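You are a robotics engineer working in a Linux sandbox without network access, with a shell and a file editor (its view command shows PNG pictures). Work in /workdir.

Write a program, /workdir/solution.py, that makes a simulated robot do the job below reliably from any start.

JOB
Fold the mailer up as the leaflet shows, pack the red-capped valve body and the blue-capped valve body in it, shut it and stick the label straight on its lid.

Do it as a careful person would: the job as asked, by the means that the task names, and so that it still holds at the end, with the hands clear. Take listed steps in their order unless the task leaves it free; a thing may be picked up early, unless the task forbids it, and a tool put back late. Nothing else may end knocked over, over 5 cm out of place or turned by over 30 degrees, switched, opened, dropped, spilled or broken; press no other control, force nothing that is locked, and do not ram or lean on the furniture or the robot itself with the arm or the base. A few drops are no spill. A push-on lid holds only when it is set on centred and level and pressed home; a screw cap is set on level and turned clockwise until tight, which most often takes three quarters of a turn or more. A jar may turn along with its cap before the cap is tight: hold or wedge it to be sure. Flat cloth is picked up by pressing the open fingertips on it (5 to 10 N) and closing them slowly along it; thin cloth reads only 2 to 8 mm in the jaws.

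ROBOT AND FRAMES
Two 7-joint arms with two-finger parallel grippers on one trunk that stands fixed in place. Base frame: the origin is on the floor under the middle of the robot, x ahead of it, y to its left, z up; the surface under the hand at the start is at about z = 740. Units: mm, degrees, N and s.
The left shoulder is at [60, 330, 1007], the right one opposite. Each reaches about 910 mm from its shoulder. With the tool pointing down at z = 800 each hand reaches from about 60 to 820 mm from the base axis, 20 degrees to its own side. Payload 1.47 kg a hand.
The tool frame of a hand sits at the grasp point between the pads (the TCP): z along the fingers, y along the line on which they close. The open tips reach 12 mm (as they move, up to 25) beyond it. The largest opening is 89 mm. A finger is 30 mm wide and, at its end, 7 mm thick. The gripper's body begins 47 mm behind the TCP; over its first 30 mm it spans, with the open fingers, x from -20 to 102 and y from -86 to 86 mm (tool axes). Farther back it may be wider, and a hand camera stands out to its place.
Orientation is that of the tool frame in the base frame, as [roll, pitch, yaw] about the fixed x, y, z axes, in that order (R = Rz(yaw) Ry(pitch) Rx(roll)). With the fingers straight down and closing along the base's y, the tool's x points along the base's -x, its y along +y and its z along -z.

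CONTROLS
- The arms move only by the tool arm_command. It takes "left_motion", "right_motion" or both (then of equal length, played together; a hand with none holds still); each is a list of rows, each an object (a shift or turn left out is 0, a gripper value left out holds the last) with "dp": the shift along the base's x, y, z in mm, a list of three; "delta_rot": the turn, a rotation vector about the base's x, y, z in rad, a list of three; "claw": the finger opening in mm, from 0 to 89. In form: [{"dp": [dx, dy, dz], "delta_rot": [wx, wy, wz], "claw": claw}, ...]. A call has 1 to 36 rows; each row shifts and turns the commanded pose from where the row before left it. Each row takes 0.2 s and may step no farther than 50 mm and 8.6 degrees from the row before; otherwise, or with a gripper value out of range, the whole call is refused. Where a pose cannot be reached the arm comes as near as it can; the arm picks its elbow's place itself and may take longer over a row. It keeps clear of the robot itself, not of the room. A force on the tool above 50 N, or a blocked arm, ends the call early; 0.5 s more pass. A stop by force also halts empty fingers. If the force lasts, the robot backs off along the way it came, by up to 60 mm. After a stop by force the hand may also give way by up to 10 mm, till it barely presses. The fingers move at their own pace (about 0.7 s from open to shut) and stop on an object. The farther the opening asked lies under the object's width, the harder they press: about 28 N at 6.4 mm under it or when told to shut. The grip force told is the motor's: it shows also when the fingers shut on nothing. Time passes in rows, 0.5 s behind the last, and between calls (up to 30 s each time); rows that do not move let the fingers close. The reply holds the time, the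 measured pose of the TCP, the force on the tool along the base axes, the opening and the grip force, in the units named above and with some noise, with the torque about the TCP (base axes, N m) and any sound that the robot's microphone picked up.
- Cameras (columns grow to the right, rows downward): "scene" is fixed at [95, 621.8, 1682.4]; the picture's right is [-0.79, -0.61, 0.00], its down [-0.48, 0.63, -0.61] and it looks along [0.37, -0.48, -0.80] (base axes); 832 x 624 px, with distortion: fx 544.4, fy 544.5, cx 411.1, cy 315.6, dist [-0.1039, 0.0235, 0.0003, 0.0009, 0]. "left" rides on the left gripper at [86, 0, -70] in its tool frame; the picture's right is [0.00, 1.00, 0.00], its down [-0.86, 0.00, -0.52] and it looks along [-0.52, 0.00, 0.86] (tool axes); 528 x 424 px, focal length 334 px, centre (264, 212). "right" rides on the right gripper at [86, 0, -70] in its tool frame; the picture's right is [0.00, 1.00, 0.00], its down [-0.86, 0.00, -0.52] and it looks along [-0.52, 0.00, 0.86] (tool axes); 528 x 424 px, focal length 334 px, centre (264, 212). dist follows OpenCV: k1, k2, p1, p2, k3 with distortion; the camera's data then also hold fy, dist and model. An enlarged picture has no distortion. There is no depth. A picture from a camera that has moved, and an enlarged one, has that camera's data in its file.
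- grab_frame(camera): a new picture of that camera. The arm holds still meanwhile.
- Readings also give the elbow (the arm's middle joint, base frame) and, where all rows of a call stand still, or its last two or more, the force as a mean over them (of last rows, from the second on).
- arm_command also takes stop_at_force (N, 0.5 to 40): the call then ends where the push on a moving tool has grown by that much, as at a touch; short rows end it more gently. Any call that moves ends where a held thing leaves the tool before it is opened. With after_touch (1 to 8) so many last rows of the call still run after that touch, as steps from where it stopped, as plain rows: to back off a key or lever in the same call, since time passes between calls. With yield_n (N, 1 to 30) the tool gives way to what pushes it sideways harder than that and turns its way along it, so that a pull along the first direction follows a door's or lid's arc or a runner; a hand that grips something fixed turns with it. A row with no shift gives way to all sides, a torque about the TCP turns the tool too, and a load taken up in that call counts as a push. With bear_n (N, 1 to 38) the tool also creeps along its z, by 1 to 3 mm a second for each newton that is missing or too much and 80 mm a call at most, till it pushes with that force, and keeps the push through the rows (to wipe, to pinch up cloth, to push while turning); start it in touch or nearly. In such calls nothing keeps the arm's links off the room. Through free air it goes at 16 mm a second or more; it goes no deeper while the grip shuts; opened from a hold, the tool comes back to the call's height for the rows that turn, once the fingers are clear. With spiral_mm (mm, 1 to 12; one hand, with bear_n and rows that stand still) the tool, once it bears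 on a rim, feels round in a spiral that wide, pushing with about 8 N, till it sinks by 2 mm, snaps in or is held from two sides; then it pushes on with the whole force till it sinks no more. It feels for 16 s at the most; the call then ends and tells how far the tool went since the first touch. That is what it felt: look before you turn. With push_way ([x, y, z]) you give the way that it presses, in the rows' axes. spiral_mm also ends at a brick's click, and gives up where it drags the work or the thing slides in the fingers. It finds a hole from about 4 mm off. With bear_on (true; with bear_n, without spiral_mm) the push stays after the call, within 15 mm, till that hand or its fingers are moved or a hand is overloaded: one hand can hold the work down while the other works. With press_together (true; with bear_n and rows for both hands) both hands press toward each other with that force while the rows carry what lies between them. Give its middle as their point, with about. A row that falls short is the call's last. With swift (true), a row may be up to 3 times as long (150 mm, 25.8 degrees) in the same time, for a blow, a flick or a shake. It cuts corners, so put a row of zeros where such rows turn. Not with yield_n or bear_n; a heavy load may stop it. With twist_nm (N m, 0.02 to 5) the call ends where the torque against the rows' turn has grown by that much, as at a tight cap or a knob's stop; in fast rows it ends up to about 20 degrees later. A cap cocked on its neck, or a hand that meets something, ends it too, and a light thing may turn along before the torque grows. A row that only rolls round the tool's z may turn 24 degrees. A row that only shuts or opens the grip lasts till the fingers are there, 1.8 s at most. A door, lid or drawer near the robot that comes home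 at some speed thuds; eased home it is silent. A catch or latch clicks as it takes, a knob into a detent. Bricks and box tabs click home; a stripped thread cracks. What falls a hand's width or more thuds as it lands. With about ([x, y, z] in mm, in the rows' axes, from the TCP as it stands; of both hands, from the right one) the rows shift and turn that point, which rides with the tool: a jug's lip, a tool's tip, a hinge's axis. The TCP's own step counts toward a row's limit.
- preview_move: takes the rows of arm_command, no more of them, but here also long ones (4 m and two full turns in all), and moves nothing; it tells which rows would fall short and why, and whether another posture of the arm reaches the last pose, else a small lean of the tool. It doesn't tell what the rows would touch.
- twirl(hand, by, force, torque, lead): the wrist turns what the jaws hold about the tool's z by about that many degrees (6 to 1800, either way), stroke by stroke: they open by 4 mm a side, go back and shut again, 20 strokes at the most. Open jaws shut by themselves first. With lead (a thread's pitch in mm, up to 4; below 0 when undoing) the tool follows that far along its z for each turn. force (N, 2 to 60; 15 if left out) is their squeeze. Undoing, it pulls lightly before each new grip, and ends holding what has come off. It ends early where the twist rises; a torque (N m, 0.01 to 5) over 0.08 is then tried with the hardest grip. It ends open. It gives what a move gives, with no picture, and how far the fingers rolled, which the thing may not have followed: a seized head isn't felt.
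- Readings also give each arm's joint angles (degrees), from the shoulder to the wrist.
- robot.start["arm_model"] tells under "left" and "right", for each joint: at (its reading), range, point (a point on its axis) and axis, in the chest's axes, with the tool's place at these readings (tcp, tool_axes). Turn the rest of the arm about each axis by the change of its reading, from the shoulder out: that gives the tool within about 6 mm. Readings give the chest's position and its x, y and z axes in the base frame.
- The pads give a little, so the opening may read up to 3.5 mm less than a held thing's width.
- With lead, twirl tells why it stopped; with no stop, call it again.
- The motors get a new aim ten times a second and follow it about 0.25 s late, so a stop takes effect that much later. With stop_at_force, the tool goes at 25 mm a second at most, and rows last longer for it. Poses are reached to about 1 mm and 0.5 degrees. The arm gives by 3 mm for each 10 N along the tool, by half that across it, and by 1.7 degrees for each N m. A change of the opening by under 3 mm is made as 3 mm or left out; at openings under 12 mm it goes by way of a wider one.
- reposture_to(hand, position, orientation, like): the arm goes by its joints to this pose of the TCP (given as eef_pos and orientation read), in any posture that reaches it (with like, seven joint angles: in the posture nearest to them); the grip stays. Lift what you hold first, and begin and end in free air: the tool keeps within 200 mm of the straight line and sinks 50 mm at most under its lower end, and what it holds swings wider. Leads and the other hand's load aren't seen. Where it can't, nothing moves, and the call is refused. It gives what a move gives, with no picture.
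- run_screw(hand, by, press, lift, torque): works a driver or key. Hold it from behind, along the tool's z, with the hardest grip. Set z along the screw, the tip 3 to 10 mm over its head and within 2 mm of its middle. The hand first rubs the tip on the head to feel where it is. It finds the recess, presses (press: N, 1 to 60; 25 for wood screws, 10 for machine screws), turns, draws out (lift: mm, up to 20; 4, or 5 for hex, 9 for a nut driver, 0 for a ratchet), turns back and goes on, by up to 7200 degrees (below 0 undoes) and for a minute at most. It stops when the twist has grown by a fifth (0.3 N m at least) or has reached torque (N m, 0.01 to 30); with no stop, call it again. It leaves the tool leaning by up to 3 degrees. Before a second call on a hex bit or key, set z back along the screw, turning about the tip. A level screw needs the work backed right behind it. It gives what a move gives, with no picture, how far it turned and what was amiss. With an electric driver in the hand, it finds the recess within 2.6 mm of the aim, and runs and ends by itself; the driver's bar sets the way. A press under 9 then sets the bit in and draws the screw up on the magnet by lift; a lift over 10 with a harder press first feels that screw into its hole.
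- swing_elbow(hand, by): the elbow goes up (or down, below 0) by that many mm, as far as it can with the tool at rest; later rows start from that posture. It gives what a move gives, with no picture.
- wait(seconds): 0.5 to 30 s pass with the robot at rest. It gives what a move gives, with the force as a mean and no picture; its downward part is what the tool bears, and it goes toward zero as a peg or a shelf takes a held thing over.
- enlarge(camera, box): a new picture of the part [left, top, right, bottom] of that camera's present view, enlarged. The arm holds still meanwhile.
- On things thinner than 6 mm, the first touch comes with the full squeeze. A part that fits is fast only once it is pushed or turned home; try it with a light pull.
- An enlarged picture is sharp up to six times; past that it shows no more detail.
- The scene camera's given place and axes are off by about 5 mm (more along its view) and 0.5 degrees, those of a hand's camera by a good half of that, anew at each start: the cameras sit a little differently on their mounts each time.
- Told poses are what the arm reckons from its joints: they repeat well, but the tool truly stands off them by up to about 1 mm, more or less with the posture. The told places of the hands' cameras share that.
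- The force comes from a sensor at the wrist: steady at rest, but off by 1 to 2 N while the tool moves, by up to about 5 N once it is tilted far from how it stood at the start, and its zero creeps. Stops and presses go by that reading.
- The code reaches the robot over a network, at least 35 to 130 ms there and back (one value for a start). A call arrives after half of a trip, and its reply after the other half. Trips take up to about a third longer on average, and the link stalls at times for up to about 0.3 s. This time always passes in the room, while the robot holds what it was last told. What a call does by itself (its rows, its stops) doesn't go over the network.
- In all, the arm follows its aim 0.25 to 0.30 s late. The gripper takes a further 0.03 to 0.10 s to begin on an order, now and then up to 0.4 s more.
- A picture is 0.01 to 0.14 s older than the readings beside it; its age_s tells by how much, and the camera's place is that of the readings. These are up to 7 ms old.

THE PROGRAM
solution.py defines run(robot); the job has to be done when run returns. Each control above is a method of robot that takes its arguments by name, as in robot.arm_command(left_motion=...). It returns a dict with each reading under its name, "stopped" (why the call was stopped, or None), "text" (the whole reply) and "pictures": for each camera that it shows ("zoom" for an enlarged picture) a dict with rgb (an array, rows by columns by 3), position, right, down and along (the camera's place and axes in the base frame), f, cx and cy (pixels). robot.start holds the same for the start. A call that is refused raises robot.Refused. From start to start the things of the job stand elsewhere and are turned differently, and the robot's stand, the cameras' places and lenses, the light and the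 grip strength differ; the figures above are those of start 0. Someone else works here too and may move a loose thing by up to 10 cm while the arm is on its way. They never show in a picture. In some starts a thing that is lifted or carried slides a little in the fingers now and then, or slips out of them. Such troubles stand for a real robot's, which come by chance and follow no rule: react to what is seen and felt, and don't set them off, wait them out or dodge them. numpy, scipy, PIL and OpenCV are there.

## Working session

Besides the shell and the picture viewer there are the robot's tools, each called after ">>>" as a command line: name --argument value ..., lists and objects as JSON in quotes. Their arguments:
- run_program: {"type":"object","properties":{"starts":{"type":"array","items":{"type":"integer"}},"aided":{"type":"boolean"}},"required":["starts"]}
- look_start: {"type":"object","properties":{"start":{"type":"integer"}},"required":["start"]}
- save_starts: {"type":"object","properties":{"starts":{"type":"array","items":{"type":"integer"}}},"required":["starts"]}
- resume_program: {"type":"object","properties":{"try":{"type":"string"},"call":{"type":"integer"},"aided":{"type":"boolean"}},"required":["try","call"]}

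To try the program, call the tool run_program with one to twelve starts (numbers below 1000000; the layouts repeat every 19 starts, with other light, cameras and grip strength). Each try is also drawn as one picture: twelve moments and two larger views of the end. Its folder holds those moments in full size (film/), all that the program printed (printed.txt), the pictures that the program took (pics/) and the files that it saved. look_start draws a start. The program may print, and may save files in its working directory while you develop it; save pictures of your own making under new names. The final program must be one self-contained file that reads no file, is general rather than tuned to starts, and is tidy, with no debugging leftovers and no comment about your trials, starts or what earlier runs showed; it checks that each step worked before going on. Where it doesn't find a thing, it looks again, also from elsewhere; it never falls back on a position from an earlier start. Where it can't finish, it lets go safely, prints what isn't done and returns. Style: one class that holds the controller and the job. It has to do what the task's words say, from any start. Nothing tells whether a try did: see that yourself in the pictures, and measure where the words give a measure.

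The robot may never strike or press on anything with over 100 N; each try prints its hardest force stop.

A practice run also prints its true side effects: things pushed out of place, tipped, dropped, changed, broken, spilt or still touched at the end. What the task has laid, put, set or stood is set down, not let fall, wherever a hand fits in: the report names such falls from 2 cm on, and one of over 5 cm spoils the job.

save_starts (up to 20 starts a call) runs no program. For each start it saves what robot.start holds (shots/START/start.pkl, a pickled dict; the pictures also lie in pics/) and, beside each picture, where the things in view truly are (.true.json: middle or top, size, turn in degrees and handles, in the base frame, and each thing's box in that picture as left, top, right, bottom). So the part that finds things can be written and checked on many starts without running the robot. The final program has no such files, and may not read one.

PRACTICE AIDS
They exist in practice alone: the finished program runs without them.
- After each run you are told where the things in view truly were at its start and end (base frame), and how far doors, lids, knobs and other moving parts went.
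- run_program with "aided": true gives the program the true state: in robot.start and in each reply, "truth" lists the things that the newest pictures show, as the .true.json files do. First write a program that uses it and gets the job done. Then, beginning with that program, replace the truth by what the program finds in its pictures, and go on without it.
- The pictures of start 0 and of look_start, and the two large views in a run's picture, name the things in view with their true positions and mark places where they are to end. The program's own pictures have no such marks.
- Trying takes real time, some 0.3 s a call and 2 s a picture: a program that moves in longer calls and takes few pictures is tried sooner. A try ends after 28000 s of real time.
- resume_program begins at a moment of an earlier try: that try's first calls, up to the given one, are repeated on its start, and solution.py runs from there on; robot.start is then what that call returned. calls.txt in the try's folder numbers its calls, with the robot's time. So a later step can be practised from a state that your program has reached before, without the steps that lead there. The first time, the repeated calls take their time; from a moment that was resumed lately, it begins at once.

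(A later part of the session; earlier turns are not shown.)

>>> run_program --starts '[10,12,13,14,15,16,17,18]' --aided true

```text
start 10: the program ran to its end; ended at 868 s after 476 calls; force stops 0; side effects: none; picture: runs/072_start10/film.png
truly, at the start (base frame, mm): mailer middle [394.0, 180.0, 741.0], turned -95.0 degrees; red-capped valve body middle [640.0, 285.0, 767.0], turned -14.0 degrees; mailer inside top [398.0, 179.0, 743.0], turned -95.0 degrees; blue-capped valve body middle [579.0, 443.0, 767.0], turned -90.0 degrees; label middle [641.0, -265.0, 815.0], turned -73.0 degrees; mailer left inner wall middle [416.0, 405.0, 741.0], turned to 0.0 degrees (shut 90.0, open 0.0); mailer left wall top middle [412.0, 366.0, 741.0], turned to 0.0 degrees (shut 90.0, open 0.0); mailer left outer wall middle [408.0, 325.0, 741.0], turned to -0.0 degrees (shut 90.0, open 0.0); mailer left back ear middle [488.0, 297.0, 741.0], turned to 0.0 degrees (shut 90.0, open 0.0); mailer left lid wing middle [570.0, 288.0, 741.0], turned to 0.0 degrees (shut 90.0, open 0.0); mailer right inner wall middle [373.0, -46.0, 741.0], turned to 0.0 degrees (shut 90.0, open 0.0); mailer left front ear middle [324.0, 312.0, 741.0], turned to -0.0 degrees (shut 90.0, open 0.0); mailer right wall top middle [376.0, -6.0, 741.0], turned to 0.0 degrees (shut 90.0, open 0.0); mailer right outer wall middle [380.0, 34.0, 741.0], turned to -0.0 degrees (shut 90.0, open 0.0); mailer right back ear middle [464.0, 47.0, 741.0], turned to 0.0 degrees (shut 90.0, open 0.0); mailer right front ear middle [300.0, 63.0, 741.0], turned to -0.0 degrees (shut 90.0, open 0.0)
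truly, at the end (base frame, mm): mailer middle [458.0, 119.0, 741.0], turned -88.0 degrees; label middle [459.0, 106.0, 816.0], turned -87.0 degrees; mailer left wall top middle [455.0, 224.0, 817.0], turned to 86.9 degrees (shut 90.0, open 0.0); mailer left lid wing middle [459.0, 215.0, 788.0], turned to 91.4 degrees (shut 90.0, open 0.0); mailer left outer wall middle [455.0, 227.0, 779.0], turned to 89.6 degrees (shut 90.0, open 0.0); mailer left inner wall middle [455.0, 220.0, 780.0], turned to 92.6 degrees (shut 90.0, open 0.0); mailer left front ear middle [429.0, 223.0, 778.0], turned to 89.4 degrees (shut 90.0, open 0.0); mailer left back ear middle [481.0, 225.0, 777.0], turned to 89.4 degrees (shut 90.0, open 0.0); mailer lid middle [458.0, 119.0, 815.0], turned to 91.5 degrees (shut 90.0, open 0.0); mailer tuck flap middle [414.0, 118.0, 778.0], turned to 88.2 degrees (shut 90.0, open 0.0); mailer front wall middle [411.0, 118.0, 779.0], turned to 89.3 degrees (shut 90.0, open 0.0); mailer back wall middle [504.0, 120.0, 779.0], turned to 91.0 degrees (shut 90.0, open 0.0); mailer right wall top middle [461.0, 14.0, 817.0], turned to 83.7 degrees (shut 90.0, open 0.0); mailer right lid wing middle [464.0, 23.0, 788.0], turned to 91.3 degrees (shut 90.0, open 0.0); mailer right inner wall middle [461.0, 18.0, 781.0], turned to 95.7 degrees (shut 90.0, open 0.0); mailer right front ear middle [434.0, 13.0, 778.0], turned to 89.4 degrees (shut 90.0, open 0.0)
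truly, parts that move: mailer left inner wall turns from 90 (shut) to 0 (open) degrees: 0 at the start, 0 to 109.3 on the way, 92.6 at the end; mailer left wall top turns from 90 (shut) to 0 (open) degrees: 0 at the start, 0 to 99.8 on the way, 86.9 at the end; mailer left outer wall turns from 90 (shut) to 0 (open) degrees: -0 at the start, -0.1 to 90.3 on the way, 89.6 at the end; mailer left back ear turns from 90 (shut) to 0 (open) degrees: 0 at the start, 0 to 132.4 on the way, 89.4 at the end; mailer left lid wing turns from 90 (shut) to 0 (open) degrees: 0 at the start, 0 to 157.2 on the way, 91.4 at the end; mailer right inner wall turns from 90 (shut) to 0 (open) degrees: 0 at the start, -0.2 to 107.4 on the way, 95.7 at the end; mailer left front ear turns from 90 (shut) to 0 (open) degrees: -0 at the start, -0 to 148.6 on the way, 89.4 at the end; mailer right wall top turns from 90 (shut) to 0 (open) degrees: 0 at the start, -0.1 to 100.4 on the way, 83.7 at the end
Trouble in rolling the right side over: the tab does not go into its slot.

start 12: the program ran to its end; ended at 734 s after 413 calls; force stops 0; side effects: none; picture: runs/072_start12/film.png
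truly, at the start (base frame, mm): mailer middle [552.0, 5.0, 741.0], turned -50.0 degrees; red-capped valve body middle [660.0, 279.0, 767.0], turned 125.0 degrees; mailer inside top [555.0, 8.0, 743.0], turned -50.0 degrees; blue-capped valve body middle [417.0, 263.0, 767.0], turned 13.0 degrees; label middle [435.0, -315.0, 815.0], turned -74.0 degrees; mailer left inner wall middle [406.0, 178.0, 741.0], turned to 0.0 degrees (shut 90.0, open 0.0); mailer left wall top middle [431.0, 148.0, 741.0], turned to 0.0 degrees (shut 90.0, open 0.0); mailer left outer wall middle [458.0, 117.0, 741.0], turned to -0.0 degrees (shut 90.0, open 0.0); mailer left back ear middle [534.0, 154.0, 741.0], turned to 0.0 degrees (shut 90.0, open 0.0); mailer left front ear middle [408.0, 48.0, 741.0], turned to -0.0 degrees (shut 90.0, open 0.0); mailer left lid wing middle [598.0, 206.0, 741.0], turned to 0.0 degrees (shut 90.0, open 0.0); mailer back wall middle [616.0, 59.0, 741.0], turned to -0.0 degrees (shut 90.0, open 0.0); label feeder middle [481.0, -302.0, 777.0], turned -74.0 degrees; mailer front wall middle [488.0, -49.0, 741.0], turned to -0.0 degrees (shut 90.0, open 0.0); mailer lid middle [679.0, 113.0, 741.0], turned to -0.0 degrees (shut 90.0, open 0.0); mailer right front ear middle [570.0, -144.0, 741.0], turned to -0.0 degrees (shut 90.0, open 0.0)
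truly, at the end (base frame, mm): mailer middle [459.0, 119.0, 741.0], turned -89.0 degrees; label middle [461.0, 103.0, 817.0], turned -91.0 degrees; mailer left wall top middle [457.0, 224.0, 817.0], turned to 83.3 degrees (shut 90.0, open 0.0); mailer left lid wing middle [460.0, 215.0, 788.0], turned to 91.7 degrees (shut 90.0, open 0.0); mailer left outer wall middle [456.0, 227.0, 779.0], turned to 89.7 degrees (shut 90.0, open 0.0); mailer left inner wall middle [457.0, 220.0, 781.0], turned to 96.1 degrees (shut 90.0, open 0.0); label feeder middle [481.0, -302.0, 777.0], turned -74.0 degrees; mailer lid middle [459.0, 119.0, 815.0], turned to 91.5 degrees (shut 90.0, open 0.0); mailer tuck flap middle [415.0, 118.0, 778.0], turned to 88.2 degrees (shut 90.0, open 0.0); mailer front wall middle [412.0, 118.0, 779.0], turned to 89.3 degrees (shut 90.0, open 0.0); mailer back wall middle [505.0, 120.0, 779.0], turned to 91.0 degrees (shut 90.0, open 0.0); mailer right wall top middle [461.0, 14.0, 817.0], turned to 82.6 degrees (shut 90.0, open 0.0); mailer right lid wing middle [464.0, 23.0, 788.0], turned to 92.9 degrees (shut 90.0, open 0.0); mailer right inner wall middle [461.0, 18.0, 781.0], turned to 96.8 degrees (shut 90.0, open 0.0); mailer right outer wall middle [461.0, 10.0, 779.0], turned to 89.7 degrees (shut 90.0, open 0.0)
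truly, parts that move: mailer left inner wall turns from 90 (shut) to 0 (open) degrees: 0 at the start, 0 to 101 on the way, 96.1 at the end; mailer left wall top turns from 90 (shut) to 0 (open) degrees: 0 at the start, 0 to 99.6 on the way, 83.3 at the end; mailer left outer wall turns from 90 (shut) to 0 (open) degrees: -0 at the start, -0.7 to 90.3 on the way, 89.7 at the end; mailer left back ear turns from 90 (shut) to 0 (open) degrees: 0 at the start, 0 to 134.3 on the way, 89.4 at the end; mailer left front ear turns from 90 (shut) to 0 (open) degrees: -0 at the start, -0 to 147.6 on the way, 89.4 at the end; mailer left lid wing turns from 90 (shut) to 0 (open) degrees: 0 at the start, 0 to 158 on the way, 91.7 at the end; mailer back wall turns from 90 (shut) to 0 (open) degrees: -0 at the start, -0 to 126.9 on the way, 91 at the end; mailer front wall turns from 90 (shut) to 0 (open) degrees: -0 at the start, -0 to 103.1 on the way, 89.3 at the end

start 13: the program ran to its end; ended at 686 s after 399 calls; force stops 0; side effects: none; picture: runs/072_start13/film.png
truly, at the start (base frame, mm): mailer middle [360.0, -38.0, 741.0], turned -115.0 degrees; red-capped valve body middle [324.0, 338.0, 767.0], turned 155.0 degrees; mailer inside top [364.0, -40.0, 743.0], turned -115.0 degrees; blue-capped valve body middle [398.0, 478.0, 767.0], turned 72.0 degrees; label middle [328.0, -341.0, 815.0], turned -68.0 degrees; mailer left inner wall middle [456.0, 167.0, 741.0], turned to 0.0 degrees (shut 90.0, open 0.0); mailer left wall top middle [439.0, 131.0, 741.0], turned to 0.0 degrees (shut 90.0, open 0.0); mailer back wall middle [436.0, -74.0, 741.0], turned to -0.0 degrees (shut 90.0, open 0.0); mailer left outer wall middle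 [422.0, 94.0, 741.0], turned to -0.0 degrees (shut 90.0, open 0.0); mailer left front ear middle [338.0, 110.0, 741.0], turned to -0.0 degrees (shut 90.0, open 0.0); mailer lid middle [511.0, -109.0, 741.0], turned to -0.0 degrees (shut 90.0, open 0.0); mailer right back ear middle [382.0, -187.0, 741.0], turned to 0.0 degrees (shut 90.0, open 0.0); mailer right lid wing middle [457.0, -220.0, 741.0], turned to 0.0 degrees (shut 90.0, open 0.0); mailer tuck flap middle [582.0, -142.0, 741.0], turned to -0.0 degrees (shut 90.0, open 0.0); mailer left back ear middle [488.0, 41.0, 741.0], turned to 0.0 degrees (shut 90.0, open 0.0); mailer left lid wing middle [562.0, 4.0, 741.0], turned to 0.0 degrees (shut 90.0, open 0.0)
truly, at the end (base frame, mm): mailer middle [460.0, 95.0, 741.0], turned -89.0 degrees; label middle [463.0, 79.0, 816.0], turned -92.0 degrees; mailer left wall top middle [457.0, 200.0, 817.0], turned to 82.5 degrees (shut 90.0, open 0.0); label feeder middle [372.0, -323.0, 777.0], turned -68.0 degrees; mailer left lid wing middle [461.0, 191.0, 788.0], turned to 91.6 degrees (shut 90.0, open 0.0); mailer left outer wall middle [457.0, 203.0, 779.0], turned to 89.7 degrees (shut 90.0, open 0.0); mailer left inner wall middle [458.0, 196.0, 781.0], turned to 96.9 degrees (shut 90.0, open 0.0); mailer lid middle [460.0, 95.0, 815.0], turned to 91.5 degrees (shut 90.0, open 0.0); mailer tuck flap middle [416.0, 94.0, 778.0], turned to 88.2 degrees (shut 90.0, open 0.0); mailer front wall middle [413.0, 94.0, 779.0], turned to 89.3 degrees (shut 90.0, open 0.0); mailer back wall middle [505.0, 96.0, 779.0], turned to 91.0 degrees (shut 90.0, open 0.0); mailer right wall top middle [462.0, -10.0, 817.0], turned to 82.0 degrees (shut 90.0, open 0.0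); leaflet middle [716.0, 461.0, 873.0], turned -87.0 degrees; mailer right outer wall middle [462.0, -14.0, 779.0], turned to 89.7 degrees (shut 90.0, open 0.0); mailer right lid wing middle [465.0, -1.0, 788.0], turned to 92.4 degrees (shut 90.0, open 0.0); mailer right inner wall middle [462.0, -6.0, 781.0], turned to 97.4 degrees (shut 90.0, open 0.0)
truly, parts that move: mailer left inner wall turns from 90 (shut) to 0 (open) degrees: 0 at the start, 0 to 109.6 on the way, 96.9 at the end; mailer left wall top turns from 90 (shut) to 0 (open) degrees: 0 at the start, 0 to 99.6 on the way, 82.5 at the end; mailer back wall turns from 90 (shut) to 0 (open) degrees: -0 at the start, -0 to 126.4 on the way, 91 at the end; mailer left outer wall turns from 90 (shut) to 0 (open) degrees: -0 at the start, -0.1 to 90.2 on the way, 89.7 at the end; mailer left front ear turns from 90 (shut) to 0 (open) degrees: -0 at the start, -0 to 148.7 on the way, 89.4 at the end; mailer lid turns from 90 (shut) to 0 (open) degrees: -0 at the start, -1.6 to 91.5 on the way, 91.5 at the end; mailer right back ear turns from 90 (shut) to 0 (open) degrees: 0 at the start, 0 to 132.4 on the way, 89.4 at the end; mailer right lid wing turns from 90 (shut) to 0 (open) degrees: 0 at the start, 0 to 159.4 on the way, 92.4 at the end

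start 14: the program ran to its end; ended at 712 s after 406 calls; force stops 0; side effects: none; picture: runs/072_start14/film.png
truly, at the start (base frame, mm): mailer middle [355.0, -22.0, 741.0], turned -95.0 degrees; red-capped valve body middle [683.0, 243.0, 767.0], turned 95.0 degrees; mailer inside top [359.0, -22.0, 743.0], turned -95.0 degrees; blue-capped valve body middle [594.0, 139.0, 767.0], turned -16.0 degrees; label middle [601.0, -363.0, 815.0], turned -101.0 degrees; mailer right back ear middle [425.0, -154.0, 741.0], turned to 0.0 degrees (shut 90.0, open 0.0); mailer right outer wall middle [342.0, -167.0, 741.0], turned to -0.0 degrees (shut 90.0, open 0.0); mailer right lid wing middle [508.0, -160.0, 741.0], turned to 0.0 degrees (shut 90.0, open 0.0); mailer right wall top middle [338.0, -208.0, 741.0], turned to 0.0 degrees (shut 90.0, open 0.0); mailer right inner wall middle [334.0, -247.0, 741.0], turned to 0.0 degrees (shut 90.0, open 0.0); mailer back wall middle [439.0, -29.0, 741.0], turned to -0.0 degrees (shut 90.0, open 0.0); mailer right front ear middle [261.0, -139.0, 741.0], turned to -0.0 degrees (shut 90.0, open 0.0); mailer lid middle [521.0, -37.0, 741.0], turned to -0.0 degrees (shut 90.0, open 0.0); mailer left inner wall middle [376.0, 204.0, 741.0], turned to 0.0 degrees (shut 90.0, open 0.0); mailer left wall top middle [372.0, 165.0, 741.0], turned to 0.0 degrees (shut 90.0, open 0.0); mailer left outer wall middle [368.0, 124.0, 741.0], turned to -0.0 degrees (shut 90.0, open 0.0)
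truly, at the end (base frame, mm): mailer middle [460.0, 70.0, 741.0], turned -88.0 degrees; label middle [463.0, 56.0, 817.0], turned -89.0 degrees; mailer left wall top middle [457.0, 175.0, 817.0], turned to 83.0 degrees (shut 90.0, open 0.0); mailer left lid wing middle [460.0, 166.0, 788.0], turned to 91.4 degrees (shut 90.0, open 0.0); mailer left outer wall middle [457.0, 179.0, 779.0], turned to 89.7 degrees (shut 90.0, open 0.0); mailer left inner wall middle [457.0, 171.0, 781.0], turned to 96.4 degrees (shut 90.0, open 0.0); mailer lid middle [460.0, 70.0, 815.0], turned to 91.5 degrees (shut 90.0, open 0.0); mailer right wall top middle [463.0, -35.0, 817.0], turned to 82.4 degrees (shut 90.0, open 0.0); mailer tuck flap middle [416.0, 69.0, 778.0], turned to 88.2 degrees (shut 90.0, open 0.0); mailer front wall middle [413.0, 69.0, 779.0], turned to 89.3 degrees (shut 90.0, open 0.0); mailer back wall middle [506.0, 71.0, 779.0], turned to 91.0 degrees (shut 90.0, open 0.0); label feeder middle [649.0, -372.0, 777.0], turned -101.0 degrees; mailer right outer wall middle [463.0, -38.0, 779.0], turned to 89.7 degrees (shut 90.0, open 0.0); mailer right lid wing middle [466.0, -26.0, 788.0], turned to 91.0 degrees (shut 90.0, open 0.0); mailer right inner wall middle [463.0, -31.0, 781.0], turned to 97.0 degrees (shut 90.0, open 0.0)
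truly, parts that move: mailer right back ear turns from 90 (shut) to 0 (open) degrees: 0 at the start, 0 to 129.3 on the way, 89.4 at the end; mailer right outer wall turns from 90 (shut) to 0 (open) degrees: -0 at the start, -0 to 90.3 on the way, 89.7 at the end; mailer right lid wing turns from 90 (shut) to 0 (open) degrees: 0 at the start, 0 to 157 on the way, 91 at the end; mailer right wall top turns from 90 (shut) to 0 (open) degrees: 0 at the start, 0 to 99.4 on the way, 82.4 at the end; mailer right inner wall turns from 90 (shut) to 0 (open) degrees: 0 at the start, 0 to 109 on the way, 97 at the end; mailer back wall turns from 90 (shut) to 0 (open) degrees: -0 at the start, -0 to 124.9 on the way, 91 at the end; mailer right front ear turns from 90 (shut) to 0 (open) degrees: -0 at the start, -0 to 156.2 on the way, 89.4 at the end; mailer lid turns from 90 (shut) to 0 (open) degrees: -0 at the start, -0.8 to 91.5 on the way, 91.5 at the end

start 15: the program ran to its end; ended at 728 s after 435 calls; force stops 1, the hardest at 50 N; side effects: none; picture: runs/072_start15/film.png
truly, at the start (base frame, mm): mailer middle [418.0, -15.0, 741.0], turned -107.0 degrees; red-capped valve body middle [354.0, 327.0, 767.0], turned -128.0 degrees; mailer inside top [422.0, -16.0, 743.0], turned -107.0 degrees; blue-capped valve body middle [555.0, 299.0, 767.0], turned 30.0 degrees; label middle [525.0, -447.0, 815.0], turned -53.0 degrees; mailer right back ear middle [459.0, -159.0, 741.0], turned to 0.0 degrees (shut 90.0, open 0.0); mailer right outer wall middle [375.0, -155.0, 741.0], turned to -0.0 degrees (shut 90.0, open 0.0); mailer back wall middle [499.0, -40.0, 741.0], turned to -0.0 degrees (shut 90.0, open 0.0); mailer right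 wall top middle [363.0, -194.0, 741.0], turned to 0.0 degrees (shut 90.0, open 0.0); mailer right lid wing middle [538.0, -183.0, 741.0], turned to 0.0 degrees (shut 90.0, open 0.0); mailer right inner wall middle [351.0, -232.0, 741.0], turned to 0.0 degrees (shut 90.0, open 0.0); mailer right front ear middle [302.0, -110.0, 741.0], turned to -0.0 degrees (shut 90.0, open 0.0); mailer lid middle [577.0, -65.0, 741.0], turned to -0.0 degrees (shut 90.0, open 0.0); mailer front wall middle [338.0, 10.0, 741.0], turned to -0.0 degrees (shut 90.0, open 0.0); mailer left wall top middle [474.0, 163.0, 741.0], turned to 0.0 degrees (shut 90.0, open 0.0); mailer left outer wall middle [462.0, 124.0, 741.0], turned to -0.0 degrees (shut 90.0, open 0.0)
truly, at the end (base frame, mm): mailer middle [459.0, 21.0, 741.0], turned -89.0 degrees; label middle [461.0, 6.0, 817.0], turned -90.0 degrees; mailer left wall top middle [457.0, 127.0, 817.0], turned to 83.0 degrees (shut 90.0, open 0.0); mailer left lid wing middle [460.0, 118.0, 788.0], turned to 90.8 degrees (shut 90.0, open 0.0); mailer left outer wall middle [457.0, 130.0, 779.0], turned to 89.7 degrees (shut 90.0, open 0.0); mailer right wall top middle [461.0, -84.0, 817.0], turned to 82.6 degrees (shut 90.0, open 0.0); mailer left inner wall middle [457.0, 123.0, 781.0], turned to 96.4 degrees (shut 90.0, open 0.0); mailer left front ear middle [430.0, 126.0, 778.0], turned to 89.4 degrees (shut 90.0, open 0.0); mailer left back ear middle [482.0, 127.0, 777.0], turned to 89.4 degrees (shut 90.0, open 0.0); label feeder middle [563.0, -419.0, 777.0], turned -53.0 degrees; mailer right front ear middle [435.0, -84.0, 778.0], turned to 89.4 degrees (shut 90.0, open 0.0); mailer right outer wall middle [462.0, -87.0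, 779.0], turned to 89.7 degrees (shut 90.0, open 0.0); mailer right lid wing middle [464.0, -75.0, 788.0], turned to 91.4 degrees (shut 90.0, open 0.0); mailer right inner wall middle [461.0, -80.0, 781.0], turned to 96.8 degrees (shut 90.0, open 0.0); mailer right back ear middle [487.0, -83.0, 777.0], turned to 89.4 degrees (shut 90.0, open 0.0); mailer lid middle [459.0, 21.0, 815.0], turned to 91.5 degrees (shut 90.0, open 0.0)
truly, parts that move: mailer right back ear turns from 90 (shut) to 0 (open) degrees: 0 at the start, 0 to 130.9 on the way, 89.4 at the end; mailer right outer wall turns from 90 (shut) to 0 (open) degrees: -0 at the start, -0.4 to 90.3 on the way, 89.7 at the end; mailer back wall turns from 90 (shut) to 0 (open) degrees: -0 at the start, -0 to 125.5 on the way, 91 at the end; mailer right wall top turns from 90 (shut) to 0 (open) degrees: 0 at the start, -0.1 to 99.5 on the way, 82.6 at the end; mailer right lid wing turns from 90 (shut) to 0 (open) degrees: 0 at the start, 0 to 157.6 on the way, 91.4 at the end; mailer right inner wall turns from 90 (shut) to 0 (open) degrees: 0 at the start, -0.1 to 109.6 on the way, 96.8 at the end; mailer right front ear turns from 90 (shut) to 0 (open) degrees: -0 at the start, -0 to 153.1 on the way, 89.4 at the end; mailer lid turns from 90 (shut) to 0 (open) degrees: -0 at the start, -2.3 to 91.5 on the way, 91.5 at the end
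Trouble in raising the front wall: a hand meets something.

start 16: the program ran to its end; ended at 746 s after 439 calls; force stops 0; side effects: fo label is still touched; picture: runs/072_start16/film.png
truly, at the start (base frame, mm): mailer middle [519.0, 94.0, 741.0], turned 173.0 degrees; red-capped valve body middle [316.0, 402.0, 767.0], turned -33.0 degrees; mailer inside top [519.0, 91.0, 743.0], turned 173.0 degrees; blue-capped valve body middle [519.0, 336.0, 767.0], turned -143.0 degrees; label middle [340.0, -405.0, 815.0], turned -113.0 degrees; mailer lid middle [500.0, -71.0, 741.0], turned to -0.0 degrees (shut 90.0, open 0.0); mailer tuck flap middle [490.0, -149.0, 741.0], turned to -0.0 degrees (shut 90.0, open 0.0); mailer right lid wing middle [377.0, -54.0, 741.0], turned to 0.0 degrees (shut 90.0, open 0.0); mailer back wall middle [509.0, 11.0, 741.0], turned to -0.0 degrees (shut 90.0, open 0.0); mailer right back ear middle [385.0, 28.0, 741.0], turned to 0.0 degrees (shut 90.0, open 0.0); mailer left lid wing middle [623.0, -84.0, 741.0], turned to 0.0 degrees (shut 90.0, open 0.0); leaflet middle [772.0, 394.0, 873.0], turned -88.0 degrees; mailer left back ear middle [634.0, -2.0, 741.0], turned to 0.0 degrees (shut 90.0, open 0.0); mailer right front ear middle [405.0, 191.0, 741.0], turned to -0.0 degrees (shut 90.0, open 0.0); mailer right outer wall middle [374.0, 112.0, 741.0], turned to -0.0 degrees (shut 90.0, open 0.0); mailer front wall middle [529.0, 178.0, 741.0], turned to -0.0 degrees (shut 90.0, open 0.0)
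truly, at the end (base frame, mm): mailer middle [458.0, 106.0, 741.0], turned -89.0 degrees; label middle [461.0, -347.0, 1073.0], turned -23.0 degrees; mailer left wall top middle [456.0, 211.0, 817.0], turned to 87.0 degrees (shut 90.0, open 0.0); mailer left lid wing middle [459.0, 201.0, 788.0], turned to 93.3 degrees (shut 90.0, open 0.0); mailer left outer wall middle [456.0, 214.0, 779.0], turned to 89.6 degrees (shut 90.0, open 0.0); mailer left inner wall middle [456.0, 207.0, 780.0], turned to 92.5 degrees (shut 90.0, open 0.0); mailer left front ear middle [430.0, 211.0, 778.0], turned to 89.4 degrees (shut 90.0, open 0.0); mailer lid middle [458.0, 106.0, 815.0], turned to 91.5 degrees (shut 90.0, open 0.0); mailer tuck flap middle [414.0, 105.0, 778.0], turned to 88.2 degrees (shut 90.0, open 0.0); mailer front wall middle [411.0, 105.0, 779.0], turned to 89.3 degrees (shut 90.0, open 0.0); mailer back wall middle [504.0, 107.0, 779.0], turned to 91.0 degrees (shut 90.0, open 0.0); label feeder middle [384.0, -423.0, 777.0], turned -113.0 degrees; mailer right wall top middle [460.0, 1.0, 817.0], turned to 82.9 degrees (shut 90.0, open 0.0); mailer right lid wing middle [463.0, 11.0, 788.0], turned to 94.1 degrees (shut 90.0, open 0.0); leaflet middle [772.0, 394.0, 873.0], turned -88.0 degrees; mailer right inner wall middle [460.0, 5.0, 781.0], turned to 96.5 degrees (shut 90.0, open 0.0)
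truly, parts that move: mailer lid turns from 90 (shut) to 0 (open) degrees: -0 at the start, -1.1 to 91.5 on the way, 91.5 at the end; mailer tuck flap turns from 90 (shut) to 0 (open) degrees: -0 at the start, -0.1 to 121.8 on the way, 88.2 at the end; mailer right lid wing turns from 90 (shut) to 0 (open) degrees: 0 at the start, 0 to 162.3 on the way, 94.1 at the end; mailer back wall turns from 90 (shut) to 0 (open) degrees: -0 at the start, -0 to 128.4 on the way, 91 at the end; mailer right back ear turns from 90 (shut) to 0 (open) degrees: 0 at the start, 0 to 135.5 on the way, 89.4 at the end; mailer left lid wing turns from 90 (shut) to 0 (open) degrees: 0 at the start, 0 to 160.2 on the way, 93.3 at the end; mailer left back ear turns from 90 (shut) to 0 (open) degrees: 0 at the start, 0 to 134.1 on the way, 89.4 at the end; mailer right front ear turns from 90 (shut) to 0 (open) degrees: -0 at the start, -0 to 149.7 on the way, 89.4 at the end
Trouble in laying the label on: an arm does not reach.
Trouble in laying the label on: the label is not to be seen.
Trouble in laying the label on: the label is not to be seen.
NOT DONE laying the label on

start 17: the program ran to its end; ended at 723 s after 412 calls; force stops 0; side effects: none; picture: runs/072_start17/film.png
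truly, at the start (base frame, mm): mailer middle [456.0, -32.0, 741.0], turned -99.0 degrees; red-capped valve body middle [529.0, 365.0, 767.0], turned -135.0 degrees; mailer inside top [460.0, -33.0, 743.0], turned -99.0 degrees; blue-capped valve body middle [360.0, 231.0, 767.0], turned -44.0 degrees; label middle [357.0, -398.0, 815.0], turned -69.0 degrees; mailer right outer wall middle [434.0, -176.0, 741.0], turned to -0.0 degrees (shut 90.0, open 0.0); mailer right wall top middle [428.0, -217.0, 741.0], turned to 0.0 degrees (shut 90.0, open 0.0); mailer right inner wall middle [422.0, -256.0, 741.0], turned to 0.0 degrees (shut 90.0, open 0.0); mailer right front ear middle [356.0, -144.0, 741.0], turned to -0.0 degrees (shut 90.0, open 0.0); mailer right back ear middle [519.0, -168.0, 741.0], turned to 0.0 degrees (shut 90.0, open 0.0); label feeder middle [402.0, -381.0, 777.0], turned -69.0 degrees; mailer left front ear middle [393.0, 104.0, 741.0], turned to -0.0 degrees (shut 90.0, open 0.0); mailer left outer wall middle [478.0, 112.0, 741.0], turned to -0.0 degrees (shut 90.0, open 0.0); mailer right lid wing middle [600.0, -179.0, 741.0], turned to 0.0 degrees (shut 90.0, open 0.0); mailer front wall middle [373.0, -19.0, 741.0], turned to -0.0 degrees (shut 90.0, open 0.0); mailer left wall top middle [484.0, 153.0, 741.0], turned to 0.0 degrees (shut 90.0, open 0.0)
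truly, at the end (base frame, mm): mailer middle [461.0, 58.0, 741.0], turned -89.0 degrees; label middle [464.0, 44.0, 816.0], turned -90.0 degrees; mailer left wall top middle [459.0, 163.0, 817.0], turned to 83.3 degrees (shut 90.0, open 0.0); label feeder middle [402.0, -381.0, 777.0], turned -69.0 degrees; mailer left outer wall middle [459.0, 167.0, 779.0], turned to 89.7 degrees (shut 90.0, open 0.0); mailer left inner wall middle [459.0, 160.0, 781.0], turned to 96.1 degrees (shut 90.0, open 0.0); mailer lid middle [461.0, 58.0, 815.0], turned to 91.5 degrees (shut 90.0, open 0.0); mailer right wall top middle [463.0, -47.0, 817.0], turned to 83.0 degrees (shut 90.0, open 0.0); mailer tuck flap middle [417.0, 57.0, 778.0], turned to 88.2 degrees (shut 90.0, open 0.0); mailer front wall middle [414.0, 57.0, 779.0], turned to 89.3 degrees (shut 90.0, open 0.0); mailer back wall middle [507.0, 59.0, 779.0], turned to 91.0 degrees (shut 90.0, open 0.0); mailer right outer wall middle [463.0, -50.0, 779.0], turned to 89.7 degrees (shut 90.0, open 0.0); mailer right lid wing middle [466.0, -38.0, 788.0], turned to 91.8 degrees (shut 90.0, open 0.0); mailer right inner wall middle [463.0, -43.0, 781.0], turned to 96.4 degrees (shut 90.0, open 0.0); leaflet middle [774.0, 287.0, 873.0], turned -77.0 degrees
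truly, parts that move: mailer right outer wall turns from 90 (shut) to 0 (open) degrees: -0 at the start, -1 to 90.3 on the way, 89.7 at the end; mailer right wall top turns from 90 (shut) to 0 (open) degrees: 0 at the start, 0 to 99.5 on the way, 83 at the end; mailer right inner wall turns from 90 (shut) to 0 (open) degrees: 0 at the start, 0 to 109.8 on the way, 96.4 at the end; mailer right front ear turns from 90 (shut) to 0 (open) degrees: -0 at the start, -0 to 150.4 on the way, 89.4 at the end; mailer right back ear turns from 90 (shut) to 0 (open) degrees: 0 at the start, 0 to 131.4 on the way, 89.4 at the end; mailer left front ear turns from 90 (shut) to 0 (open) degrees: -0 at the start, -0 to 148.6 on the way, 89.4 at the end; mailer left outer wall turns from 90 (shut) to 0 (open) degrees: -0 at the start, -0.2 to 90.3 on the way, 89.7 at the end; mailer right lid wing turns from 90 (shut) to 0 (open) degrees: 0 at the start, 0 to 158.1 on the way, 91.8 at the end

start 18: the program ran to its end; ended at 747 s after 412 calls; force stops 1, the hardest at 50 N; side effects: none; picture: runs/072_start18/film.png
truly, at the start (base frame, mm): mailer middle [368.0, -31.0, 741.0], turned -89.0 degrees; red-capped valve body middle [390.0, 453.0, 767.0], turned -5.0 degrees; mailer inside top [372.0, -31.0, 743.0], turned -89.0 degrees; blue-capped valve body middle [645.0, 328.0, 767.0], turned -21.0 degrees; label middle [651.0, -379.0, 815.0], turned -72.0 degrees; mailer right back ear middle [453.0, -154.0, 741.0], turned to 0.0 degrees (shut 90.0, open 0.0); mailer back wall middle [452.0, -28.0, 741.0], turned to -0.0 degrees (shut 90.0, open 0.0); mailer right lid wing middle [536.0, -150.0, 741.0], turned to 0.0 degrees (shut 90.0,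 open 0.0); mailer right outer wall middle [371.0, -177.0, 741.0], turned to -0.0 degrees (shut 90.0, open 0.0); mailer lid middle [534.0, -26.0, 741.0], turned to -0.0 degrees (shut 90.0, open 0.0); mailer right wall top middle [373.0, -217.0, 741.0], turned to 0.0 degrees (shut 90.0, open 0.0); mailer right inner wall middle [374.0, -257.0, 741.0], turned to 0.0 degrees (shut 90.0, open 0.0); mailer right front ear middle [289.0, -158.0, 741.0], turned to -0.0 degrees (shut 90.0, open 0.0); mailer front wall middle [284.0, -33.0, 741.0], turned to -0.0 degrees (shut 90.0, open 0.0); mailer tuck flap middle [613.0, -24.0, 741.0], turned to -0.0 degrees (shut 90.0, open 0.0); mailer left back ear middle [447.0, 97.0, 741.0], turned to 0.0 degrees (shut 90.0, open 0.0)
truly, at the end (base frame, mm): mailer middle [459.0, -26.0, 741.0], turned -89.0 degrees; label middle [461.0, -41.0, 816.0], turned -89.0 degrees; mailer right wall top middle [461.0, -131.0, 817.0], turned to 82.4 degrees (shut 90.0, open 0.0); mailer left wall top middle [458.0, 79.0, 817.0], turned to 83.0 degrees (shut 90.0, open 0.0); mailer right front ear middle [434.0, -131.0, 778.0], turned to 89.4 degrees (shut 90.0, open 0.0); mailer right outer wall middle [461.0, -134.0, 779.0], turned to 89.7 degrees (shut 90.0, open 0.0); mailer right lid wing middle [464.0, -122.0, 788.0], turned to 92.6 degrees (shut 90.0, open 0.0); mailer right inner wall middle [461.0, -127.0, 781.0], turned to 97.0 degrees (shut 90.0, open 0.0); mailer right back ear middle [486.0, -131.0, 777.0], turned to 89.4 degrees (shut 90.0, open 0.0); mailer left outer wall middle [458.0, 83.0, 779.0], turned to 89.7 degrees (shut 90.0, open 0.0); mailer left lid wing middle [461.0, 71.0, 788.0], turned to 89.7 degrees (shut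 90.0, open 0.0); mailer left inner wall middle [458.0, 76.0, 781.0], turned to 96.4 degrees (shut 90.0, open 0.0); mailer left front ear middle [432.0, 79.0, 778.0], turned to 89.4 degrees (shut 90.0, open 0.0); mailer lid middle [460.0, -26.0, 815.0], turned to 91.5 degrees (shut 90.0, open 0.0); mailer front wall middle [412.0, -26.0, 779.0], turned to 89.3 degrees (shut 90.0, open 0.0); mailer tuck flap middle [415.0, -26.0, 778.0], turned to 88.2 degrees (shut 90.0, open 0.0)
truly, parts that move: mailer right back ear turns from 90 (shut) to 0 (open) degrees: 0 at the start, 0 to 129.1 on the way, 89.4 at the end; mailer back wall turns from 90 (shut) to 0 (open) degrees: -0 at the start, -0 to 125 on the way, 91 at the end; mailer right lid wing turns from 90 (shut) to 0 (open) degrees: 0 at the start, 0 to 159.6 on the way, 92.6 at the end; mailer right outer wall turns from 90 (shut) to 0 (open) degrees: -0 at the start, -0 to 90.3 on the way, 89.7 at the end; mailer lid turns from 90 (shut) to 0 (open) degrees: -0 at the start, -0.1 to 91.5 on the way, 91.5 at the end; mailer right wall top turns from 90 (shut) to 0 (open) degrees: 0 at the start, -0.1 to 99.4 on the way, 82.4 at the end; mailer right inner wall turns from 90 (shut) to 0 (open) degrees: 0 at the start, 0 to 109.4 on the way, 97 at the end; mailer right front ear turns from 90 (shut) to 0 (open) degrees: -0 at the start, -0 to 152.8 on the way, 89.4 at the end
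Trouble in raising the front wall: a hand meets something.
```

```bash
cd /workdir; ls dev; wc -l dev/{head,vision,arms,see,fold,lid,label,devtail,const,e7}.py; cat dev/b; cat dev/pp; cat dev/ps; cat dev/rs
```

```text
arms.py
b
base.py
const.py
core.py
devtail.py
e1.py
e2.py
e3.py
e4.py
e5.py
e6.py
e7.py
e8.py
ed.py
fold.py
fold_old.py
g
geo.py
head.py
ikx.py
label.py
lay.py
lid.py
lid_old.py
mk
mock.py
mont.py
off.py
p
pp
ps
rec.py
rs
scan.py
see.py
u.py
v1
vision.py
vt.py
vw.py
x1.py
   53 dev/head.py
  217 dev/vision.py
  229 dev/arms.py
  241 dev/see.py
  272 dev/fold.py
   98 dev/lid.py
  105 dev/label.py
   91 dev/devtail.py
    3 dev/const.py
    4 dev/e7.py
 1313 total
#!/bin/bash
cd /workdir; dev/mk head.py vision.py arms.py see.py fold.py lid.py label.py devtail.py const.py $1; python3 -m pyflakes solution.py 2>/dev/null
#!/bin/bash
# log.txt of the newest run (or run $4); $1 = grep pattern, $2 = width, $3 = start
cd /workdir/runs; n=${4:-$(ls | tail -1 | cut -d_ -f1)}; for d in $(ls -d ${n}_start${3:-*} | sort -V); do echo "== $d"; grep -E "${1:-.}" $d/log.txt | cut -c1-${2:-130} | head -${N:-70}; done
#!/bin/bash
# steps $2..$3 of start $1 in the newest run (or run $4)
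cd /workdir/runs; n=${4:-$(ls | tail -1 | cut -d_ -f1)}; awk -v a=$2 -v b=${3:-$2} '$2=="####"{k=$3} k>=a&&k<=b' ${n}_start$1/log.txt | cut -c1-${W:-125} | head -${N:-110}
#!/bin/bash
# rs run start first last [extra.py]: builds solution.py to resume at a step, prints the call number
cd /workdir; d=runs/$1_start$2
t=$(awk -v k=$3 '$2=="####"&&$3==k{print $1; exit}' $d/log.txt)
awk -v t=$t '$4=="wait" && $2>t-0.6 && $2<t+0.6{print "resume at call", $1-1}' $d/calls.txt | tail -1
python3 - <<P
s=open('$d/state$3.pkl','rb').read()
x=open('dev/$5').read() if '$5' else ''
open('dev/e8.py','w').write('\n\nSTATE=%r\n%s\n\ndef run(robot):\n    b = Dev(robot); b.verbose = True; b.go($3, $4, STATE)\n'%(s,x))
P
dev/b e8.py
```

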